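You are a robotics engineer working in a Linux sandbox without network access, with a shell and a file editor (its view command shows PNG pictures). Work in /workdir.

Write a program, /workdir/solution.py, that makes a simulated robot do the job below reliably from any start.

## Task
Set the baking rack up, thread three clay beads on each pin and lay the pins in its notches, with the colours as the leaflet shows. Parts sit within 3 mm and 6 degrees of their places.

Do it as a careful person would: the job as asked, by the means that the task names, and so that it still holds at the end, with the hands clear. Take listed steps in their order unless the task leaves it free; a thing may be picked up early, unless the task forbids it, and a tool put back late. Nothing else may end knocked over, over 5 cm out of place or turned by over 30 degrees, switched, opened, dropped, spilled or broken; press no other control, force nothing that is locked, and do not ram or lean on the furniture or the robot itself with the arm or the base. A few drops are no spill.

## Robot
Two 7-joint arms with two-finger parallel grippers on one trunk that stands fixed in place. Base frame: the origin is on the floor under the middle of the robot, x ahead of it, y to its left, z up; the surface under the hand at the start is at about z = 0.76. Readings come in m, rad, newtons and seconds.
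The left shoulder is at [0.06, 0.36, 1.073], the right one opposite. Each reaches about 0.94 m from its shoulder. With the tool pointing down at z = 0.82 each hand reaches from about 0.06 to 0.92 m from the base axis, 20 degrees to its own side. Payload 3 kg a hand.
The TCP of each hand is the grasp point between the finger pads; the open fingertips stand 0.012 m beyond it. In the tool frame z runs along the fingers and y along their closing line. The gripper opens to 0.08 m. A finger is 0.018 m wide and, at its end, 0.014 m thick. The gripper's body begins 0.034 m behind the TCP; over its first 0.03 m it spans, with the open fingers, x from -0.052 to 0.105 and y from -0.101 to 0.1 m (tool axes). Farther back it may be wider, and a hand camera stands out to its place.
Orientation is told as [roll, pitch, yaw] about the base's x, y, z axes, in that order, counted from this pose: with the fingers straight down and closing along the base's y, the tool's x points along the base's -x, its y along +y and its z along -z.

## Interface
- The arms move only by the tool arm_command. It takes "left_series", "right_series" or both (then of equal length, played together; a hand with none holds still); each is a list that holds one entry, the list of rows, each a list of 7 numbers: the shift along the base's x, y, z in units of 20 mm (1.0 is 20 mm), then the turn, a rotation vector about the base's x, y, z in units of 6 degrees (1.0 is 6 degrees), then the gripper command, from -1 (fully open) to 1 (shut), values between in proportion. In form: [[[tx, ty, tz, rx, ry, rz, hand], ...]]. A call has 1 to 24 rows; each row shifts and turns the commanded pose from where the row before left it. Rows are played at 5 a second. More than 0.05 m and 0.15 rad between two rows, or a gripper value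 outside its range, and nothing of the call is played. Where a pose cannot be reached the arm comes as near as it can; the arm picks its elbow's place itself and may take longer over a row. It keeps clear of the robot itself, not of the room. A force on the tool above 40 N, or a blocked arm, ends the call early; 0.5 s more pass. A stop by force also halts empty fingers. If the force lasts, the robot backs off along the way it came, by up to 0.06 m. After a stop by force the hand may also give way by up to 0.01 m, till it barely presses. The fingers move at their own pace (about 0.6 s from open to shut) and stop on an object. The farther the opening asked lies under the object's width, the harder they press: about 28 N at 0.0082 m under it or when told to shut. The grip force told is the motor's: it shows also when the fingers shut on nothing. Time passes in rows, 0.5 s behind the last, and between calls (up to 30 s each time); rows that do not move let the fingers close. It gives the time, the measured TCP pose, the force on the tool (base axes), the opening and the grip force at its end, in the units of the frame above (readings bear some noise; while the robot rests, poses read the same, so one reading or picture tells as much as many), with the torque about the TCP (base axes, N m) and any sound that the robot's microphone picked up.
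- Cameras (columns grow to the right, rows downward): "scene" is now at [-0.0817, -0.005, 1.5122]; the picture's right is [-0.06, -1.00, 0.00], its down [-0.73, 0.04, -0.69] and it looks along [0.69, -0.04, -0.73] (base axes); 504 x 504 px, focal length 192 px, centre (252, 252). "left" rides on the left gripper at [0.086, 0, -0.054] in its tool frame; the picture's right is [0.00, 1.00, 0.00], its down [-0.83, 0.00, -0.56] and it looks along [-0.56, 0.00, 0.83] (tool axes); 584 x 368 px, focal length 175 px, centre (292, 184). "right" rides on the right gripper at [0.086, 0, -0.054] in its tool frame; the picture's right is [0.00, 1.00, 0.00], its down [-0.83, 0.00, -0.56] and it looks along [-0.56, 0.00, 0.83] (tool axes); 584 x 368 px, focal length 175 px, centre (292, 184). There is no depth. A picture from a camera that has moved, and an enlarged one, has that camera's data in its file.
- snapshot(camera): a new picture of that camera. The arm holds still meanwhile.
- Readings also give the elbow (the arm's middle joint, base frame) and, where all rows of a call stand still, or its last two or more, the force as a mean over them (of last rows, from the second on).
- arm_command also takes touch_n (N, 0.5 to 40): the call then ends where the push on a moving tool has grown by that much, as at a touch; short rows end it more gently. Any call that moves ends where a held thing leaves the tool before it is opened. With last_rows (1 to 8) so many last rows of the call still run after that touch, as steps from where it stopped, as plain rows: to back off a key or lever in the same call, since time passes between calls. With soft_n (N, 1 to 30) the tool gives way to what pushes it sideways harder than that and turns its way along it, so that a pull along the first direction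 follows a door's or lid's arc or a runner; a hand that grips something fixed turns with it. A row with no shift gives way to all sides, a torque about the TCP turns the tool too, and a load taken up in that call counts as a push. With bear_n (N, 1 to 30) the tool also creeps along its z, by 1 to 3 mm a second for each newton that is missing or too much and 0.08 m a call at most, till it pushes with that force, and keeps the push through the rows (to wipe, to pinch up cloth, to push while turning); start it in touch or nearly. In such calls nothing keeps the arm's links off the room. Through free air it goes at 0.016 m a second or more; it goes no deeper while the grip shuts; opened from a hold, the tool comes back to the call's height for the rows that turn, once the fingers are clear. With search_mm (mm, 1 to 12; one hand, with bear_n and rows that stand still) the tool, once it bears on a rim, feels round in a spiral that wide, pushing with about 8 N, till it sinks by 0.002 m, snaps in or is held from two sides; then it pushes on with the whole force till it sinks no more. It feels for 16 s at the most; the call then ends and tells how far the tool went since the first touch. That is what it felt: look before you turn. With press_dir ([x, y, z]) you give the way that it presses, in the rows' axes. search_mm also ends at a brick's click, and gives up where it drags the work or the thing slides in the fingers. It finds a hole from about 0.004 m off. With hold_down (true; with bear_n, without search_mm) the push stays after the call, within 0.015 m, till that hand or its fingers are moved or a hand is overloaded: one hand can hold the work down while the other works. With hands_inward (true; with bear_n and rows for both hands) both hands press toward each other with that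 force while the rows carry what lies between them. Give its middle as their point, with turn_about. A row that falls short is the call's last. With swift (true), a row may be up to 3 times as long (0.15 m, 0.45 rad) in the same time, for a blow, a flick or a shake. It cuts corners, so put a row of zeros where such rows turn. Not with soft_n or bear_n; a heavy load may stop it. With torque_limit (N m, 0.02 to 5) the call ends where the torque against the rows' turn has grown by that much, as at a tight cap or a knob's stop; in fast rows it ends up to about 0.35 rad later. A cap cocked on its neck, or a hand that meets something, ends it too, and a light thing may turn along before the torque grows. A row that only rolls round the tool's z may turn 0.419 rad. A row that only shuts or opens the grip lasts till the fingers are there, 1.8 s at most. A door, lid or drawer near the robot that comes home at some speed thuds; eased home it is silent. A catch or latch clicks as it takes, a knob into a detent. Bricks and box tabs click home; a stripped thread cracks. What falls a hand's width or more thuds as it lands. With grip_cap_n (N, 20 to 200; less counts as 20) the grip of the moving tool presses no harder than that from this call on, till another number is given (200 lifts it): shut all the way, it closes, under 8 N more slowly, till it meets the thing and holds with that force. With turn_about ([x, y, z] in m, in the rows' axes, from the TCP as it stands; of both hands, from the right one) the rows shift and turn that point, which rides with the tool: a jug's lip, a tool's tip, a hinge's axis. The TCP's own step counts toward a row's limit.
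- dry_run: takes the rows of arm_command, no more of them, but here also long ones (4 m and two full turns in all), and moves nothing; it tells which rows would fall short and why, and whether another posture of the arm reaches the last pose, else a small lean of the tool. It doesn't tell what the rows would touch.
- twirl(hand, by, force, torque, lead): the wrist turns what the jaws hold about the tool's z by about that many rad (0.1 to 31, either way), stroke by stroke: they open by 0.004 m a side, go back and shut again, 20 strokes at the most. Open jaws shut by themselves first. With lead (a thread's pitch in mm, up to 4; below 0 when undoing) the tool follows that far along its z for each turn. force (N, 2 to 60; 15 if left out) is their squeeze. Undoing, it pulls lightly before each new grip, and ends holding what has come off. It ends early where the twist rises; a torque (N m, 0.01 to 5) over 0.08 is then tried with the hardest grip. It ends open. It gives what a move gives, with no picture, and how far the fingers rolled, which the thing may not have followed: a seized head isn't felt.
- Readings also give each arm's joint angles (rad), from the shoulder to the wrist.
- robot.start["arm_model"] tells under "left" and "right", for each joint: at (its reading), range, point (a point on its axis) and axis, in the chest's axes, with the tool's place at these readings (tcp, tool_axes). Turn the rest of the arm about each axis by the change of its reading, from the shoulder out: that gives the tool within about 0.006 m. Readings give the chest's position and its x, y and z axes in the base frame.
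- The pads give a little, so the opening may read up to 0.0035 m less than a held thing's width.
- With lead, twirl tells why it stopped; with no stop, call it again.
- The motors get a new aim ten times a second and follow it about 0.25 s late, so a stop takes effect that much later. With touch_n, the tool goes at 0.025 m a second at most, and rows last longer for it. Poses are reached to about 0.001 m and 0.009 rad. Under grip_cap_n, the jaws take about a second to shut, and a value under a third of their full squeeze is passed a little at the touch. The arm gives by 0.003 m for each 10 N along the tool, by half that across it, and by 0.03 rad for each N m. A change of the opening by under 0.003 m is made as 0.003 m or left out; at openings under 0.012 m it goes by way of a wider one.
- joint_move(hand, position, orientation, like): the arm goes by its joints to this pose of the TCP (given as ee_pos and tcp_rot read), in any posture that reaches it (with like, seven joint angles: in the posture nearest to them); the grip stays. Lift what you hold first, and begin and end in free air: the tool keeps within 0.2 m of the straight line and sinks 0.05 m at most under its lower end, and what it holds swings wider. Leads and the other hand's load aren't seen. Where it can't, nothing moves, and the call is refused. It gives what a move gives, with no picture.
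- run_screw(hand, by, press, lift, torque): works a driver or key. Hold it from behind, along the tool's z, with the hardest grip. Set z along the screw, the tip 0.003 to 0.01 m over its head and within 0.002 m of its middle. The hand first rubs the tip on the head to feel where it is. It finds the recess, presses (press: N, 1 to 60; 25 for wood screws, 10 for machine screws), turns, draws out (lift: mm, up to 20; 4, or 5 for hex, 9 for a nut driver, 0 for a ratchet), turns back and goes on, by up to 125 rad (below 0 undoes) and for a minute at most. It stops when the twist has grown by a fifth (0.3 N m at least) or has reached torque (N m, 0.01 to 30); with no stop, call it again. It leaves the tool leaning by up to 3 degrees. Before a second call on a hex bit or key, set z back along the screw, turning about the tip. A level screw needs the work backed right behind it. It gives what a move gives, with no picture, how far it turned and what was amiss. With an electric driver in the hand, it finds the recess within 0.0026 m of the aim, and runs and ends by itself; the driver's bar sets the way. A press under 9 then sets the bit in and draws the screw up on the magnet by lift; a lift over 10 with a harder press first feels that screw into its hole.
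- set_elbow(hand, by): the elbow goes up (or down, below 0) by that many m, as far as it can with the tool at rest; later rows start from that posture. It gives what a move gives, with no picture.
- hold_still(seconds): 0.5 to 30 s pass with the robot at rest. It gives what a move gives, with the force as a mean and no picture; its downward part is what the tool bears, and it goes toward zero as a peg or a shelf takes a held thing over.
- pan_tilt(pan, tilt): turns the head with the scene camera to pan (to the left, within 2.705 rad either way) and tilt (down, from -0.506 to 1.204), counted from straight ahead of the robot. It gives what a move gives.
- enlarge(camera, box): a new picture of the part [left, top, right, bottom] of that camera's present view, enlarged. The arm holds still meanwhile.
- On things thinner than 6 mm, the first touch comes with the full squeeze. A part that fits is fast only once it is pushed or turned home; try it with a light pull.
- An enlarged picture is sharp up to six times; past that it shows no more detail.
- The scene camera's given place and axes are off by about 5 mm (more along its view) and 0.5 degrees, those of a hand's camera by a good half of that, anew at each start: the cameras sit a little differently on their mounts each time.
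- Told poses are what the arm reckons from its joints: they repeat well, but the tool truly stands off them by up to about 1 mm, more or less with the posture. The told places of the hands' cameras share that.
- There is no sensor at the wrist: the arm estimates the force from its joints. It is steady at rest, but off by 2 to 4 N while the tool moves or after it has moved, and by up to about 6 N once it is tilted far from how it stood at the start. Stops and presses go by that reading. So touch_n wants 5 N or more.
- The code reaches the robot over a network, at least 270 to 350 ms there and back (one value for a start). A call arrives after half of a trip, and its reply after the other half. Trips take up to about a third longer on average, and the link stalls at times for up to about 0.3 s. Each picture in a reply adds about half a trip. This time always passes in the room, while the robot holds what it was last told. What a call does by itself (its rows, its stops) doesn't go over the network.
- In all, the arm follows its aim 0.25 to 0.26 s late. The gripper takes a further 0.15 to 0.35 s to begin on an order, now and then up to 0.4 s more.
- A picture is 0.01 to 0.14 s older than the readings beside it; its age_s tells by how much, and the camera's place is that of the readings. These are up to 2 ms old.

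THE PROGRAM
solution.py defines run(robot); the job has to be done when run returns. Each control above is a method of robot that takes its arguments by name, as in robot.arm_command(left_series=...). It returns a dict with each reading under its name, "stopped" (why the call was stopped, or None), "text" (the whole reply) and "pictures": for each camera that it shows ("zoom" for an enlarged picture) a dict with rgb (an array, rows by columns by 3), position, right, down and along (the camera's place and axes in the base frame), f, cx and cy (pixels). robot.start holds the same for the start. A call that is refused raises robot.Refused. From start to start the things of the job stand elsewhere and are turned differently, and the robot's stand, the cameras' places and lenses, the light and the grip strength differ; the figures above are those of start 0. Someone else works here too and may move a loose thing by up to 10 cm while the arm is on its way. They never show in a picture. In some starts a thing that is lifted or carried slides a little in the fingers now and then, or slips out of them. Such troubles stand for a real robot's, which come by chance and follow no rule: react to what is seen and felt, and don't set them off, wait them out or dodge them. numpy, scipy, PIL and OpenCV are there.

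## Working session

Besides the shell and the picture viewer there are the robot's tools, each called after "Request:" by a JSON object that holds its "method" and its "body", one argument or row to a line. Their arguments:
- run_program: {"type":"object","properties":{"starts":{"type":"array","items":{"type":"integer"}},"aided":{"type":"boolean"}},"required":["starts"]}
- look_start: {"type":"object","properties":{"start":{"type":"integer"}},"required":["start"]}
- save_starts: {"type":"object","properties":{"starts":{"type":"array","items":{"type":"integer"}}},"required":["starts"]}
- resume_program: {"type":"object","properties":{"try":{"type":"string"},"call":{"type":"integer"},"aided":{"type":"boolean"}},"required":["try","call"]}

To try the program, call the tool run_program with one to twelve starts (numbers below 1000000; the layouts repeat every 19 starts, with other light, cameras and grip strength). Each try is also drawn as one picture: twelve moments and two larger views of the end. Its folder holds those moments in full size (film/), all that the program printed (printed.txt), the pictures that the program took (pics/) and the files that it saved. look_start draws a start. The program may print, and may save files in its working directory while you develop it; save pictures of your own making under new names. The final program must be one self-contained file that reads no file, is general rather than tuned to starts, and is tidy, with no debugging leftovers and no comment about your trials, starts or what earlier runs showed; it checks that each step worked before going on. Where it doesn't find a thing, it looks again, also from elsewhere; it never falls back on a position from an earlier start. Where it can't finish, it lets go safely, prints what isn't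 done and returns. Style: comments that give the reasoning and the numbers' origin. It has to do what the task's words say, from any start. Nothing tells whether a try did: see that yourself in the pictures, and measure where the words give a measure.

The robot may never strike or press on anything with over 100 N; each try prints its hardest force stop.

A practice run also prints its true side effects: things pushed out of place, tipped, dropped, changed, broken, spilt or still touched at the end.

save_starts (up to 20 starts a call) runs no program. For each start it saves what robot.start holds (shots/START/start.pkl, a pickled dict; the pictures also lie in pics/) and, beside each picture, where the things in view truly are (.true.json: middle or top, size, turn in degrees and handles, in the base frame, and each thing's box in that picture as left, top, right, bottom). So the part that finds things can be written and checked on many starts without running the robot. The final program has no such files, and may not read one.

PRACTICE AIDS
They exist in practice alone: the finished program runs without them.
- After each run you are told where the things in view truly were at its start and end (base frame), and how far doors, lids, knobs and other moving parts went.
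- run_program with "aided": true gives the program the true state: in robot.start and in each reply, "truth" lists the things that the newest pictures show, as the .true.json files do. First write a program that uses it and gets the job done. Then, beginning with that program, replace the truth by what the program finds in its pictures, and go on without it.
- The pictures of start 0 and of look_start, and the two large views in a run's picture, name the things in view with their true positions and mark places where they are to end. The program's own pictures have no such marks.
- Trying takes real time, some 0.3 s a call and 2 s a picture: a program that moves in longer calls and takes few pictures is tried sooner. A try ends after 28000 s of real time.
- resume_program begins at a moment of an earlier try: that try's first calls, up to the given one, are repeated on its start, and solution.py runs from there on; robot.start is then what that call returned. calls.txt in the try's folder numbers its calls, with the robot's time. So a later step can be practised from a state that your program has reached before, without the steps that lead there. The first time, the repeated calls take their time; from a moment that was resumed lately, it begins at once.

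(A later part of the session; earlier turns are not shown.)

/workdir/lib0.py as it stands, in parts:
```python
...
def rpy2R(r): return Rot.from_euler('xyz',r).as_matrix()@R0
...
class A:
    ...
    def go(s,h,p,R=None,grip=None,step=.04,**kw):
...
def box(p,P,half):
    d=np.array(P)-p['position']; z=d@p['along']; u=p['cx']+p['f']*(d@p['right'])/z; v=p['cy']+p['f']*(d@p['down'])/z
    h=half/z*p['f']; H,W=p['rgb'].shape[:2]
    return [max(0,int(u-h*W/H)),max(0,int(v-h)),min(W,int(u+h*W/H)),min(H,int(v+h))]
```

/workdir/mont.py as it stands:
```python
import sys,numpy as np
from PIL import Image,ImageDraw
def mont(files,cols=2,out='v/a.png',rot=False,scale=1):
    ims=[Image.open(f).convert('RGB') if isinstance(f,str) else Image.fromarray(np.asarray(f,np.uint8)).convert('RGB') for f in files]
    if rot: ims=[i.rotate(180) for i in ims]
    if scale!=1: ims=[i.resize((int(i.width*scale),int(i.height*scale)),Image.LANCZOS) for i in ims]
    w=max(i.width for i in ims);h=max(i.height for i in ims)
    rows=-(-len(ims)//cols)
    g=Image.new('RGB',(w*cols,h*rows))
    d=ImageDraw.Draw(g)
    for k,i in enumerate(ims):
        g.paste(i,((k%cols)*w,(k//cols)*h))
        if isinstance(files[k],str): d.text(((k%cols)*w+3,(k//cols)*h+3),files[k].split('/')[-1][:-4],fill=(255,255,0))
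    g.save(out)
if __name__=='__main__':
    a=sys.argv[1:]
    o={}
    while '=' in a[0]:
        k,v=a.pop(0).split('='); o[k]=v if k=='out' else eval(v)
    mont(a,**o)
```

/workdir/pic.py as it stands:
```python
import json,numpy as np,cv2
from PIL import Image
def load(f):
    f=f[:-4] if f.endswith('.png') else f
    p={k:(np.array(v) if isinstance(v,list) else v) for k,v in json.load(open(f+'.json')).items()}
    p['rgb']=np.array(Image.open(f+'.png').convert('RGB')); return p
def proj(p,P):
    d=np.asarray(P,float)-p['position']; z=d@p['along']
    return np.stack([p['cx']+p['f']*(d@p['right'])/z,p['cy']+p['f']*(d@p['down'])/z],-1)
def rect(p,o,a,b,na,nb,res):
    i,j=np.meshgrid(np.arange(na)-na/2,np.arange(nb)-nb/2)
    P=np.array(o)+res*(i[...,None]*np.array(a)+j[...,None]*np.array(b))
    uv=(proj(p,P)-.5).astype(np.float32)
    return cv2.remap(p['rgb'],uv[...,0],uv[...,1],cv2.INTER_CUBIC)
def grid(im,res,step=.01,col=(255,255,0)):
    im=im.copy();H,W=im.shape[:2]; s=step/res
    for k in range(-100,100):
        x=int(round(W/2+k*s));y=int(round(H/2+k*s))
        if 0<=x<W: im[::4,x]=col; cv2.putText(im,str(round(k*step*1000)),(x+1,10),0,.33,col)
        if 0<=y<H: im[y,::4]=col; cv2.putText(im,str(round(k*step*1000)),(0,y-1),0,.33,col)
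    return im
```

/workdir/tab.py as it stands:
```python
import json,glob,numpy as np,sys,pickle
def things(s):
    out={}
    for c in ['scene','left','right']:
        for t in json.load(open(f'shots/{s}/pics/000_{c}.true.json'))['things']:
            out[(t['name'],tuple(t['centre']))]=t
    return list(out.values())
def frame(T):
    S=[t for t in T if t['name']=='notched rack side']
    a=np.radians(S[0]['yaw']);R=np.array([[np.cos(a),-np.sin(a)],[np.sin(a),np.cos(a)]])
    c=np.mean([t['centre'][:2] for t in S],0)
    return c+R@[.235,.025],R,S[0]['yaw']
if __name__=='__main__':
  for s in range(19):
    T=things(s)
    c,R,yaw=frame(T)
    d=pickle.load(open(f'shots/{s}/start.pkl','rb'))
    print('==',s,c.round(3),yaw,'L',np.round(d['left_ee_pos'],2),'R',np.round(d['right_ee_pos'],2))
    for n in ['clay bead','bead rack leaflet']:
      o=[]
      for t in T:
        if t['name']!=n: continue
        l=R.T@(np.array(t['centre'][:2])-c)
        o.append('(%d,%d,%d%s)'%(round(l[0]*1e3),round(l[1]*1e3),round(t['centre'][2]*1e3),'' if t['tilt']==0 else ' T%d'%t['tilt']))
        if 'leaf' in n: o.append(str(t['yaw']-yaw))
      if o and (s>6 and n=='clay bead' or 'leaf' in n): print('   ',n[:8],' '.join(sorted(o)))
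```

View /workdir/v/a.png

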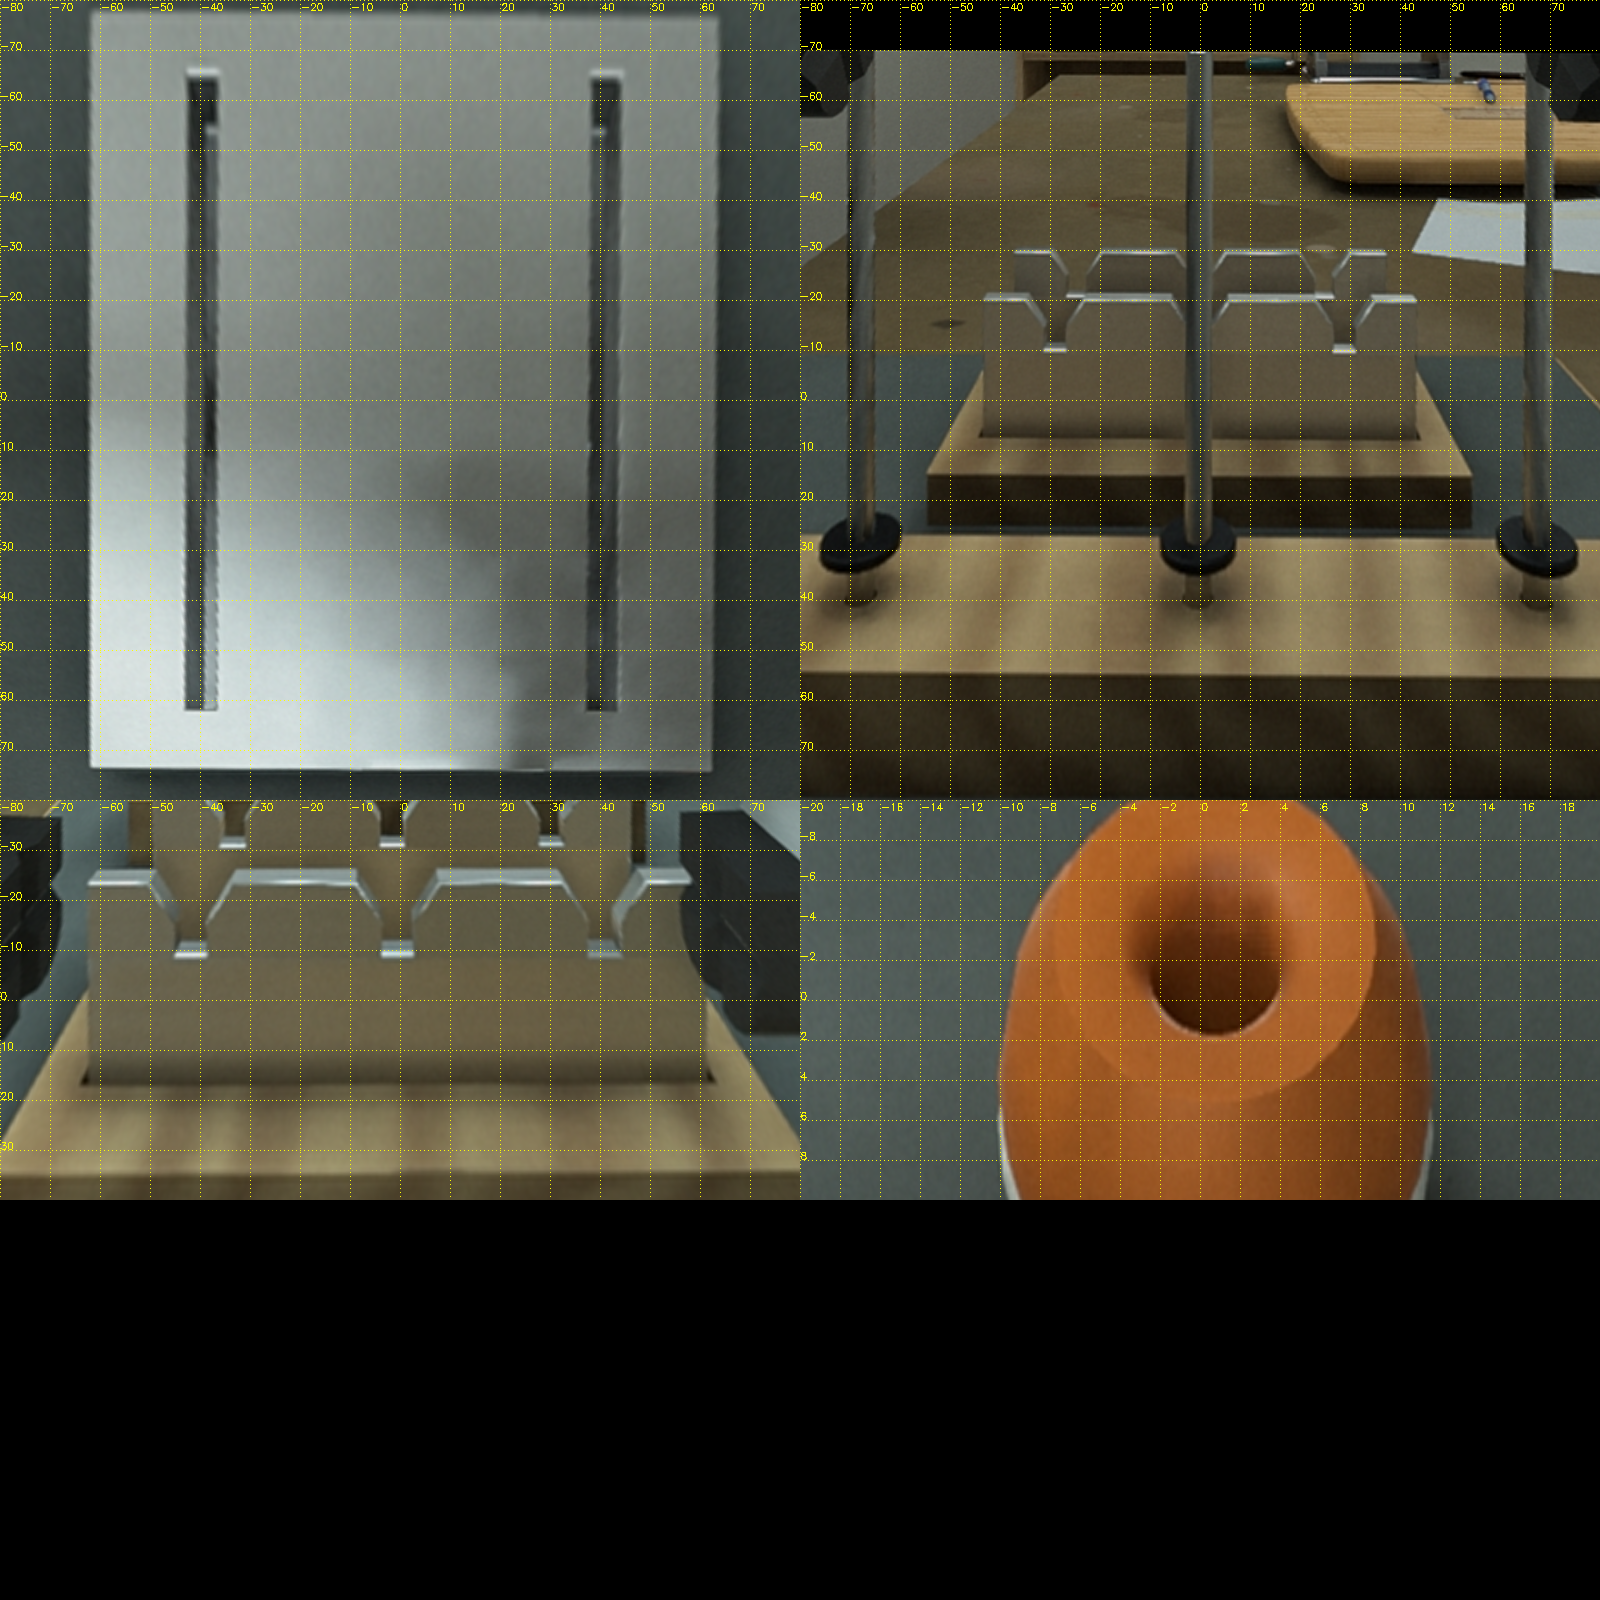

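```bash
cd /workdir; cat lib0.py > solution.py; cat >> solution.py <<'E'
def run(robot):
    a=A(robot)
    a.go('right',[.5,-.12,.95],rpy2R([0,0,0]))
    a.go('left',[.5,.25,1.0],rpy2R([0,0,-1.5708]))
    a.go('left',[.5,.15,1.0],rpy2R([0,-.7,-1.5708]))
    r=robot.snapshot(camera='left'); p=r['pictures']['left']
    r=robot.enlarge(camera='left',box=box(p,(.48,-.12,1.02),.14))
    a.go('left',[.5,.2,1.0],rpy2R([0,-.7,-1.5708]))
    a.go('right',[.5,-.12,.95],rpy2R([0,0,-1.5708]))
    r=robot.snapshot(camera='left'); p=r['pictures']['left']
    r=robot.enlarge(camera='left',box=box(p,(.5,-.12,1.02),.14))
    a.go('left',[.5,.4,1.05],rpy2R([0,0,0]))
    a.go('right',[.66,.01,.83],rpy2R([0,0,0]))
    for g in (-1,-.3,.5,1):
        r=a.go('right',[.66,.01,.83],rpy2R([0,0,0]),grip=g)
        r=robot.hold_still(seconds=1)
        print(r['right_gripper_width'],r['right_gripper_force'],r['right_ee_pos'],r['right_tcp_rot'])
        r=robot.enlarge(camera='right',box=[180,200,404,341] if g<0 else [240,220,344,300])
    # small steps
    for d in (.05,.05,.02,.02,.01,.01,.01,-.01,-.01,-.02,-.05,0,0):
        r=robot.arm_command(right_series=[[[0,d,0,0,0,0,1]]]); print(d,r['time_s'],r['right_ee_pos'],r['right_tcp_rot'],r['right_wrist_force'])
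    for d in (.05,.05,.02,-.02,-.05):
        r=robot.arm_command(right_series=[[[0,0,0,0,0,d,1]]]); print('rz',d,r['time_s'],r['right_ee_pos'],r['right_tcp_rot'],r['right_wrist_force'])
    r=robot.dry_run(right_series=[[[0,0,5,0,0,0,1],[20,0,0,0,0,0,1]]]); print(r['text'],r.keys())
    r=robot.dry_run(right_series=[[[0,0,5,0,0,0,1],[0,0,0,0,0,-25,1]]]); print(r['text'],r.keys())
    r=robot.dry_run(right_series=[[[0,0,5,0,0,0,1],[0,0,0,0,0,25,1]]]); print(r['text'],r.keys())
    a.go('right',[.55,-.1,1.0])
E
```

```text
(no output)
```

Request:
{"method": "run_program", "body": {
  "starts": [1],
  "aided": true
}}

```text
start 1: the program ran to its end; ended at 58 s after 45 calls; force stops 0; side effects: none; picture: runs/006_start1/film.png
truly, at the start (base frame, m): notched rack side middle [0.635, 0.265, 0.797], turned -90.0 degrees; notched rack side middle [0.635, 0.225, 0.797], turned -90.0 degrees; bead pin middle [0.57, 0.15, 0.835], turned -90.0 degrees; clay bead middle [0.448, -0.086, 0.77], turned 68.0 degrees; clay bead middle [0.583, -0.247, 0.779], turned -13.0 degrees; clay bead middle [0.553, -0.056, 0.779], turned 36.0 degrees; bead pin middle [0.635, 0.15, 0.835], turned -90.0 degrees; clay bead middle [0.506, 0.018, 0.779], turned -9.0 degrees; clay bead middle [0.509, -0.236, 0.779], turned 46.0 degrees; clay bead middle [0.508, -0.068, 0.779], turned -38.0 degrees; bead pin middle [0.7, 0.15, 0.835], turned -90.0 degrees; clay bead middle [0.776, -0.299, 0.77], turned -49.0 degrees; clay bead middle [0.631, -0.224, 0.779], turned -76.0 degrees; clay bead middle [0.635, -0.113, 0.779], turned 73.0 degrees; bead board middle [0.62, 0.01, 0.775], turned -90.0 degrees; baking rack base middle [0.66, 0.01, 0.776], turned -90.0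 degrees
truly, at the end (base frame, m): notched rack side middle [0.635, 0.265, 0.797], turned -90.0 degrees; notched rack side middle [0.635, 0.225, 0.797], turned -90.0 degrees; bead pin middle [0.57, 0.15, 0.835], turned -90.0 degrees; clay bead middle [0.448, -0.086, 0.77], turned 68.0 degrees; clay bead middle [0.583, -0.247, 0.779], turned -13.0 degrees; clay bead middle [0.553, -0.056, 0.779], turned 36.0 degrees; bead pin middle [0.635, 0.15, 0.835], turned -90.0 degrees; clay bead middle [0.506, 0.018, 0.779], turned -9.0 degrees; clay bead middle [0.509, -0.236, 0.779], turned 46.0 degrees; clay bead middle [0.508, -0.068, 0.779], turned -38.0 degrees; bead pin middle [0.7, 0.15, 0.835], turned -90.0 degrees; clay bead middle [0.776, -0.299, 0.77], turned -49.0 degrees; clay bead middle [0.631, -0.224, 0.779], turned -76.0 degrees; clay bead middle [0.635, -0.113, 0.779], turned 73.0 degrees; baking rack base middle [0.66, 0.01, 0.776], turned -90.0 degrees; bead board middle [0.62, 0.01, 0.775], turned -90.0 degrees
0.0801 0.1 [0.6597, 0.0101, 0.8309] [-0.004, -0.004, -0.004]
0.0522 0.0 [0.6598, 0.0103, 0.8295] [0.005, -0.002, 0.005]
0.0199 0.0 [0.6605, 0.01, 0.8299] [0.0, 0.002, -0.004]
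0.0 27.7 [0.6605, 0.01, 0.8299] [0.0, 0.002, -0.004]
0.05 36.8 [0.6602, 0.011, 0.83] [0.0, 0.002, -0.004] [-0.4, 0.6, -0.3]
0.05 37.8 [0.6601, 0.012, 0.8299] [0.0, 0.002, -0.004] [-0.7, 1.0, -0.2]
0.02 38.8 [0.6602, 0.0119, 0.8299] [0.0, 0.002, -0.004] [-0.8, 1.0, -0.2]
0.02 39.9 [0.6602, 0.0119, 0.83] [0.0, 0.002, -0.004] [-1.0, 0.9, -0.1]
0.01 40.9 [0.6602, 0.0129, 0.83] [0.0, 0.002, -0.004] [-0.6, 1.1, 0.2]
0.01 41.9 [0.6603, 0.0128, 0.83] [0.0, 0.002, -0.004] [-0.4, 1.1, 0.0]
0.01 43.0 [0.6603, 0.0128, 0.83] [0.0, 0.002, -0.004] [-0.6, 1.1, 0.3]
-0.01 44.0 [0.6603, 0.0128, 0.83] [0.0, 0.002, -0.004] [-0.5, 1.0, 0.0]
-0.01 45.0 [0.6603, 0.0128, 0.83] [0.0, 0.002, -0.004] [-0.6, 1.3, 0.0]
-0.02 46.1 [0.6603, 0.0128, 0.83] [0.0, 0.002, -0.004] [-0.6, 1.0, 0.2]
-0.05 47.1 [0.6604, 0.0119, 0.8302] [0.0, 0.002, -0.004] [-0.5, 1.0, 0.4]
0 48.1 [0.6604, 0.0119, 0.8301] [0.0, 0.002, -0.004] [-0.5, 1.0, 0.4]
0 49.2 [0.6604, 0.0119, 0.8301] [0.0, 0.002, -0.004] [-0.7, 1.0, 0.3]
rz 0.05 50.2 [0.6603, 0.0115, 0.8301] [0.0, 0.002, 0.005] [-0.7, 1.1, 0.6]
rz 0.05 51.2 [0.6603, 0.0115, 0.83] [0.0, 0.002, 0.014] [-0.8, 0.8, 0.8]
rz 0.02 52.4 [0.6603, 0.0114, 0.83] [0.0, 0.002, 0.014] [-0.8, 1.0, 0.8]
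rz -0.02 53.5 [0.6603, 0.0114, 0.83] [0.0, 0.002, 0.014] [-0.8, 1.1, 0.8]
rz -0.05 54.5 [0.6603, 0.0114, 0.8299] [0.0, 0.002, 0.005] [-0.3, 1.1, 0.8]
right hand would fall short: row 2 (row 2: the arm is stretched; short by 0.286 m and 0.0 rad; no clear posture reaches the last pose from here) dict_keys(['stopped', 'text', 'right hand would fall short', 'truth', 'pictures'])
right hand would fall short: row 2 (row 2: joint 7 at its end (1 is at the shoulder); short by 0.0 m and 0.524 rad; another posture of the arm reaches the last pose) dict_keys(['stopped', 'text', 'right hand would fall short', 'truth', 'pictures'])
every row is in reach dict_keys(['stopped', 'text', 'every row is in reach', 'truth', 'pictures'])
```

```bash
cd /workdir; P=$(ls -d runs/*|tail -1)/pics; python3 mont.py rot=1 cols=2 $(ls $P/*zoom.png)
```

```text
(no output)
```

View /workdir/v/a.png

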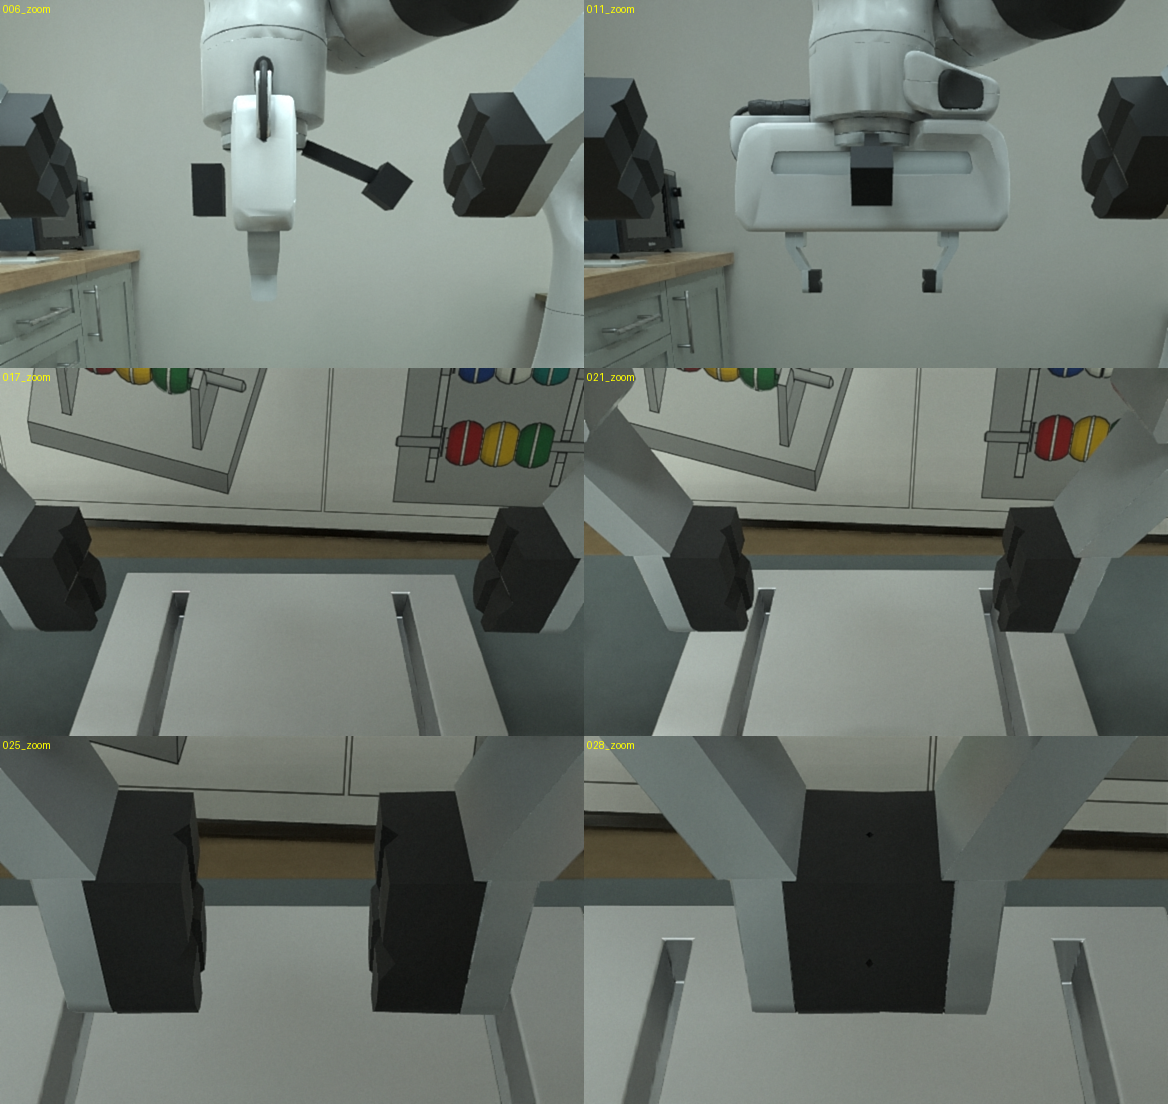

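```bash
cd /workdir; cat lib0.py > solution.py; cat >> solution.py <<'E'
def run(robot):
    a=A(robot)
    r=a.go('right',[.6,-.12,.95],rpy2R([0,0,0]))
    r=robot.hold_still(seconds=1)
    p0=np.array(r['right_ee_pos']); r0=np.array(r['right_tcp_rot']); c=np.zeros(6)
    def step(d,n=1,z=0):
        nonlocal c
        d=np.array(d,float); c=c+d
        r=robot.arm_command(right_series=[[[*map(float,d[:3]/20/n),*map(float,np.degrees(d[3:]/1000)/6/n),-1]]*n+[[0,0,0,0,0,0,-1]]*z])
        print(d,n,z,'err',np.round((r['right_ee_pos']-p0)*1000-c[:3],1),np.round((r['right_tcp_rot']-r0)*1000-c[3:],0))
    for i in range(12): step([0,.25,0,0,0,0])
    for i in range(10): step([0,-.25,0,0,0,0])
    for d in (2.3,2.3,2.3,-3.4,-3.4,5.6,-5.3,10.4,-10.7): step([0,d,0,0,0,0])
    for d in (2.3,2.3,-3.4,5.6,-10.7): step([0,d,0,0,0,0],1,3)
    for d in (.3,.3,.3,.3,-.3,-.3): step([0,d,5,0,0,0]); step([0,0,-5,0,0,0])
    for i in range(10): step([0,0,0,0,0,2])
    for d in (23,23,-31,-31,55,-52): step([0,0,0,0,0,d])
    for d in (2,2,2,2): step([0,0,0,0,50,d]); step([0,0,0,0,-50,0])
E
```

```text
(no output)
```

Request:
{"method": "run_program", "body": {
  "starts": [1],
  "aided": true
}}

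```text
start 1: the program ran to its end; ended at 81 s after 74 calls; force stops 0; side effects: none; picture: runs/007_start1/film.png
truly, at the start (base frame, m): notched rack side middle [0.635, 0.265, 0.797], turned -90.0 degrees; notched rack side middle [0.635, 0.225, 0.797], turned -90.0 degrees; bead pin middle [0.57, 0.15, 0.835], turned -90.0 degrees; clay bead middle [0.448, -0.086, 0.77], turned 68.0 degrees; clay bead middle [0.583, -0.247, 0.779], turned -13.0 degrees; clay bead middle [0.553, -0.056, 0.779], turned 36.0 degrees; bead pin middle [0.635, 0.15, 0.835], turned -90.0 degrees; clay bead middle [0.506, 0.018, 0.779], turned -9.0 degrees; clay bead middle [0.509, -0.236, 0.779], turned 46.0 degrees; clay bead middle [0.508, -0.068, 0.779], turned -38.0 degrees; bead pin middle [0.7, 0.15, 0.835], turned -90.0 degrees; clay bead middle [0.776, -0.299, 0.77], turned -49.0 degrees; clay bead middle [0.631, -0.224, 0.779], turned -76.0 degrees; clay bead middle [0.635, -0.113, 0.779], turned 73.0 degrees; bead board middle [0.62, 0.01, 0.775], turned -90.0 degrees; baking rack base middle [0.66, 0.01, 0.776], turned -90.0 degrees
truly, at the end (base frame, m): notched rack side middle [0.635, 0.265, 0.797], turned -90.0 degrees; notched rack side middle [0.635, 0.225, 0.797], turned -90.0 degrees; bead pin middle [0.57, 0.15, 0.835], turned -90.0 degrees; clay bead middle [0.448, -0.086, 0.77], turned 68.0 degrees; clay bead middle [0.583, -0.247, 0.779], turned -13.0 degrees; clay bead middle [0.553, -0.056, 0.779], turned 36.0 degrees; bead pin middle [0.635, 0.15, 0.835], turned -90.0 degrees; clay bead middle [0.506, 0.018, 0.779], turned -9.0 degrees; clay bead middle [0.509, -0.236, 0.779], turned 46.0 degrees; clay bead middle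 [0.508, -0.068, 0.779], turned -38.0 degrees; bead pin middle [0.7, 0.15, 0.835], turned -90.0 degrees; clay bead middle [0.776, -0.299, 0.77], turned -49.0 degrees; clay bead middle [0.631, -0.224, 0.779], turned -76.0 degrees; clay bead middle [0.635, -0.113, 0.779], turned 73.0 degrees; baking rack base middle [0.66, 0.01, 0.776], turned -90.0 degrees; bead board middle [0.62, 0.01, 0.775], turned -90.0 degrees
[-0.3 -0.2 -0.2] [0. 0. 0.]
[ 0.  -3.4  0.   0.   0.   0. ] 1 3 err [ 0.  -0.2 -0.2] [0. 0. 0.]
[0.  5.6 0.  0.  0.  0. ] 1 3 err [ 0.  -0.2 -0.3] [0. 0. 0.]
[  0.  -10.7   0.    0.    0.    0. ] 1 3 err [ 0.   0.4 -0.3] [0. 0. 0.]
[0.  0.3 5.  0.  0.  0. ] 1 0 err [ 0.2  0.3 -0.2] [0. 0. 0.]
[ 0.  0. -5.  0.  0.  0.] 1 0 err [ 0.   0.2 -0.1] [0. 0. 0.]
[0.  0.3 5.  0.  0.  0. ] 1 0 err [ 0.2 -0.2  0. ] [0. 0. 0.]
[ 0.  0. -5.  0.  0.  0.] 1 0 err [ 0.2 -0.  -0.2] [0. 0. 0.]
[0.  0.3 5.  0.  0.  0. ] 1 0 err [ 0.2 -0.2  0.2] [0. 0. 0.]
[ 0.  0. -5.  0.  0.  0.] 1 0 err [-0.2 -0.2 -0.1] [0. 0. 0.]
[0.  0.3 5.  0.  0.  0. ] 1 0 err [ 0.1  0.5 -0.5] [0. 0. 0.]
[ 0.  0. -5.  0.  0.  0.] 1 0 err [-0.3  0.3 -0.2] [0. 0. 0.]
[ 0.  -0.3  5.   0.   0.   0. ] 1 0 err [ 0.  -0.5  0. ] [0. 0. 0.]
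[ 0.  0. -5.  0.  0.  0.] 1 0 err [-0.1 -0.3 -0.4] [0. 0. 0.]
[ 0.  -0.3  5.   0.   0.   0. ] 1 0 err [ 0.1 -0.1 -0.5] [0. 0. 0.]
[ 0.  0. -5.  0.  0.  0.] 1 0 err [-0.2  0.2 -0.3] [0. 0. 0.]
[0. 0. 0. 0. 0. 2.] 1 0 err [-0.1  0.2 -0.2] [ 0.  0. -2.]
[0. 0. 0. 0. 0. 2.] 1 0 err [-0.1  0.2 -0.2] [ 0.  0. -4.]
[0. 0. 0. 0. 0. 2.] 1 0 err [-0.1  0.2 -0.2] [0. 0. 3.]
[0. 0. 0. 0. 0. 2.] 1 0 err [-0.1  0.2 -0.2] [0. 0. 1.]
[0. 0. 0. 0. 0. 2.] 1 0 err [-0.1  0.2 -0.2] [ 0.  0. -1.]
[0. 0. 0. 0. 0. 2.] 1 0 err [-0.1  0.2 -0.2] [ 0.  0. -3.]
[0. 0. 0. 0. 0. 2.] 1 0 err [-0.1  0.2 -0.2] [ 0.  0. -5.]
[0. 0. 0. 0. 0. 2.] 1 0 err [-0.1  0.2 -0.2] [0. 0. 2.]
[0. 0. 0. 0. 0. 2.] 1 0 err [-0.1  0.3 -0.2] [0. 0. 0.]
[0. 0. 0. 0. 0. 2.] 1 0 err [-0.1  0.3 -0.2] [ 0.  0. -2.]
[ 0.  0.  0.  0.  0. 23.] 1 0 err [-0.1  0.3 -0.1] [ 0.  0. -1.]
[ 0.  0.  0.  0.  0. 23.] 1 0 err [-0.1  0.3 -0.1] [ 0.  0. -1.]
[  0.   0.   0.   0.   0. -31.] 1 0 err [-0.1  0.4 -0.2] [0. 0. 0.]
[  0.   0.   0.   0.   0. -31.] 1 0 err [-0.1  0.3 -0.1] [0. 0. 1.]
[ 0.  0.  0.  0.  0. 55.] 1 0 err [-0.1  0.3  0. ] [0. 0. 2.]
[  0.   0.   0.   0.   0. -52.] 1 0 err [-0.1  0.3 -0.1] [0. 0. 0.]
[ 0.  0.  0.  0. 50.  2.] 1 0 err [0.1 0.4 0.1] [ 4.  2. -2.]
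[  0.   0.   0.   0. -50.   0.] 1 0 err [-0.4 -0.  -0.1] [2. 0. 0.]
[ 0.  0.  0.  0. 50.  2.] 1 0 err [-0.5  0.4  0.2] [ 4.  0. -2.]
[  0.   0.   0.   0. -50.   0.] 1 0 err [-0.3  0.4  0.2] [ 4. -4. -1.]
[ 0.  0.  0.  0. 50.  2.] 1 0 err [ 0.4 -0.3  0.6] [ 5.  4. -4.]
[  0.   0.   0.   0. -50.   0.] 1 0 err [-0.1  0.5  0.7] [ 2.  0. -1.]
[ 0.  0.  0.  0. 50.  2.] 1 0 err [-0.1 -0.  -0.2] [ 5.  0. -4.]
[  0.   0.   0.   0. -50.   0.] 1 0 err [-0.3  0.3  0. ] [ 2.  0. -3.]
```

```bash
cd /workdir; head -34 runs/007_start1/printed.txt
```

```text
[0.   0.25 0.   0.   0.   0.  ] 1 0 err [ 0.  -0.2  0. ] [0. 0. 0.]
[0.   0.25 0.   0.   0.   0.  ] 1 0 err [ 0.  -0.5  0. ] [0. 0. 0.]
[0.   0.25 0.   0.   0.   0.  ] 1 0 err [-0.2  0.5  0. ] [0. 0. 0.]
[0.   0.25 0.   0.   0.   0.  ] 1 0 err [-0.1  0.3  0. ] [0. 0. 0.]
[0.   0.25 0.   0.   0.   0.  ] 1 0 err [-0.1  0.   0. ] [0. 0. 0.]
[0.   0.25 0.   0.   0.   0.  ] 1 0 err [-0.1 -0.2  0. ] [0. 0. 0.]
[0.   0.25 0.   0.   0.   0.  ] 1 0 err [-0.1 -0.5  0. ] [0. 0. 0.]
[0.   0.25 0.   0.   0.   0.  ] 1 0 err [-0.1 -0.7  0. ] [0. 0. 0.]
[0.   0.25 0.   0.   0.   0.  ] 1 0 err [-0.3 -0.2  0.1] [0. 0. 0.]
[0.   0.25 0.   0.   0.   0.  ] 1 0 err [-0.3 -0.5  0.1] [0. 0. 0.]
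[0.   0.25 0.   0.   0.   0.  ] 1 0 err [-0.3 -0.7  0.1] [0. 0. 0.]
[0.   0.25 0.   0.   0.   0.  ] 1 0 err [-0.3 -1.   0.1] [0. 0. 0.]
[ 0.   -0.25  0.    0.    0.    0.  ] 1 0 err [-0.3 -0.7  0.1] [0. 0. 0.]
[ 0.   -0.25  0.    0.    0.    0.  ] 1 0 err [-0.3 -0.5  0.1] [0. 0. 0.]
[ 0.   -0.25  0.    0.    0.    0.  ] 1 0 err [-0.3 -0.2  0.1] [0. 0. 0.]
[ 0.   -0.25  0.    0.    0.    0.  ] 1 0 err [-0.3  0.   0.1] [0. 0. 0.]
[ 0.   -0.25  0.    0.    0.    0.  ] 1 0 err [-0.3  0.3  0.1] [0. 0. 0.]
[ 0.   -0.25  0.    0.    0.    0.  ] 1 0 err [-0.1 -0.6  0.1] [0. 0. 0.]
[ 0.   -0.25  0.    0.    0.    0.  ] 1 0 err [-0.1 -0.4  0.1] [0. 0. 0.]
[ 0.   -0.25  0.    0.    0.    0.  ] 1 0 err [-0.1 -0.1  0.1] [0. 0. 0.]
[ 0.   -0.25  0.    0.    0.    0.  ] 1 0 err [-0.1  0.1  0.1] [0. 0. 0.]
[ 0.   -0.25  0.    0.    0.    0.  ] 1 0 err [-0.1  0.4  0.1] [0. 0. 0.]
[0.  2.3 0.  0.  0.  0. ] 1 0 err [ 0.3 -0.3  0. ] [0. 0. 0.]
[0.  2.3 0.  0.  0.  0. ] 1 0 err [ 0.1 -0.5  0.4] [0. 0. 0.]
[0.  2.3 0.  0.  0.  0. ] 1 0 err [-0.3 -0.6  0.2] [0. 0. 0.]
[ 0.  -3.4  0.   0.   0.   0. ] 1 0 err [ 0.   0.2 -0.1] [0. 0. 0.]
[ 0.  -3.4  0.   0.   0.   0. ] 1 0 err [ 0.5  0.  -0.2] [0. 0. 0.]
[0.  5.6 0.  0.  0.  0. ] 1 0 err [ 0.  -0.5 -0.3] [0. 0. 0.]
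[ 0.  -5.3  0.   0.   0.   0. ] 1 0 err [0.3 0.1 0.1] [0. 0. 0.]
[ 0.  10.4  0.   0.   0.   0. ] 1 0 err [ 0.3 -0.2 -0.1] [0. 0. 0.]
[  0.  -10.7   0.    0.    0.    0. ] 1 0 err [0.3 0.5 0. ] [0. 0. 0.]
[0.  2.3 0.  0.  0.  0. ] 1 3 err [ 0.2  0.2 -0.3] [0. 0. 0.]
[0.  2.3 0.  0.  0.  0. ] 1 3 err [-0.3 -0.2 -0.2] [0. 0. 0.]
[ 0.  -3.4  0.   0.   0.   0. ] 1 3 err [ 0.  -0.2 -0.2] [0. 0. 0.]
```

Request:
{"method": "save_starts", "body": {
  "starts": [19,20,21,22,24,30,32,38]
}}

```text
shots/19: start.pkl, pics/000_scene.true.json, pics/000_right.true.json, pics/000_left.true.json
shots/20: start.pkl, pics/000_scene.true.json, pics/000_right.true.json, pics/000_left.true.json
shots/21: start.pkl, pics/000_scene.true.json, pics/000_right.true.json, pics/000_left.true.json
shots/22: start.pkl, pics/000_scene.true.json, pics/000_right.true.json, pics/000_left.true.json
shots/24: start.pkl, pics/000_scene.true.json, pics/000_right.true.json, pics/000_left.true.json
shots/30: start.pkl, pics/000_scene.true.json, pics/000_right.true.json, pics/000_left.true.json
shots/32: start.pkl, pics/000_scene.true.json, pics/000_right.true.json, pics/000_left.true.json
shots/38: start.pkl, pics/000_scene.true.json, pics/000_right.true.json, pics/000_left.true.json
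```

```bash
cd /workdir; python3 - <<'E'
from tab import *
for s in (0,19,38,1,20,2,21,3,22,5,24,11,30,13,32):
    T=things(s);c,R,yaw=frame(T)
    o=[]
    for t in T:
        if t['name'] not in('clay bead','bead rack leaflet'): continue
        l=R.T@(np.array(t['centre'][:2])-c); o.append('(%d,%d%s)'%(round(l[0]*1e3),round(l[1]*1e3),'' if t['tilt']==0 else ' T%d'%t['tilt']))
    print(s,c.round(3),' '.join(sorted(o)))
from pic import *
from mont import mont
r=.0004
P='runs/006_start1/pics/'
a=grid(rect(load(P+'006_zoom'),(.5,-.12,1.05),(-1,0,0),(0,0,-1),700,620,r),r,.02)
b=grid(rect(load(P+'011_zoom'),(.5,-.12,1.05),(-1,0,0),(0,0,-1),700,620,r),r,.02)
mont([a,b]); print(load(P+'006_zoom')['position'],load(P+'011_zoom')['position'])
E
```

```text
0 [0.651 0.   ] (-5,-204 T90) (-67,-176) (104,29) (181,-163) (207,-105) (207,32) (257,63) (354,-14 T90) (61,-210 T90)
19 [0.651 0.   ] (-5,-204 T90) (-67,-176) (104,29) (181,-163) (207,-105) (207,32) (25,256) (257,63) (354,-14 T90) (61,-210 T90)
38 [0.651 0.   ] (-5,-204 T90) (-67,-176) (104,29) (207,32) (25,256) (257,63) (61,-210 T90)
1 [0.66 0.01] (-8,-154) (123,-25) (234,-29) (246,-151) (257,-77) (309,116) (66,-107) (78,-152) (96,-212 T90)
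20 [0.66 0.01] (-8,-154) (123,-25) (234,-29) (246,-151) (257,-77) (309,116) (66,-107) (78,-152) (96,-212 T90)
2 [0.51 0.36] (-101,34) (-72,-148) (246,-10) (262,-65) (290,80) (295,-13) (51,-149) (87,-88) (88,-204)
21 [0.51 0.36] (-101,34) (-72,-148) (246,-10) (262,-65) (290,80) (295,-13) (51,-149) (87,-88) (88,-204)
3 [0.722 0.   ] (-174,-67) (-83,-99) (102,-153) (184,-80) (233,-215 T90) (334,2 T180) (35,-106) (352,-161 T90) (41,247) (73,-215 T90)
22 [0.722 0.   ] (-173,-67) (-83,-99) (102,-153) (184,-79) (233,-215 T90) (334,2 T180) (35,-106) (41,247) (73,-215 T90)
5 [0.46 0.41] (-183,1) (-39,-176) (186,-106) (221,-163) (233,34) (250,152 T90) (292,43) (3,-145) (336,-185 T90)
24 [0.46 0.41] (-183,1) (-39,-176) (186,-106) (221,-163) (233,34) (250,152 T90) (292,43) (3,-145) (336,-185 T90)
11 [ 0.651 -0.071] (-103,-14) (-3,-159) (116,-167) (191,-183) (230,-162) (244,-58) (283,-17) (289,-150) (70,-172)
30 [ 0.651 -0.071] (-103,-14) (-3,-159) (116,-167) (191,-183) (230,-162) (244,-58) (284,-17) (289,-150) (70,-172)
13 [0.722 0.   ] (-105,-7) (-19,-227 T180) (189,41) (206,-68) (225,-177) (230,-15) (261,72) (32,239) (40,-119) (94,-34)
32 [0.722 0.   ] (-105,-7) (-19,-227 T180) (189,41) (206,-68) (225,-177) (230,-15) (261,72) (40,-119) (94,-34)
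[0.4998 0.2518 0.9865] [0.5005 0.3019 0.9874]
```

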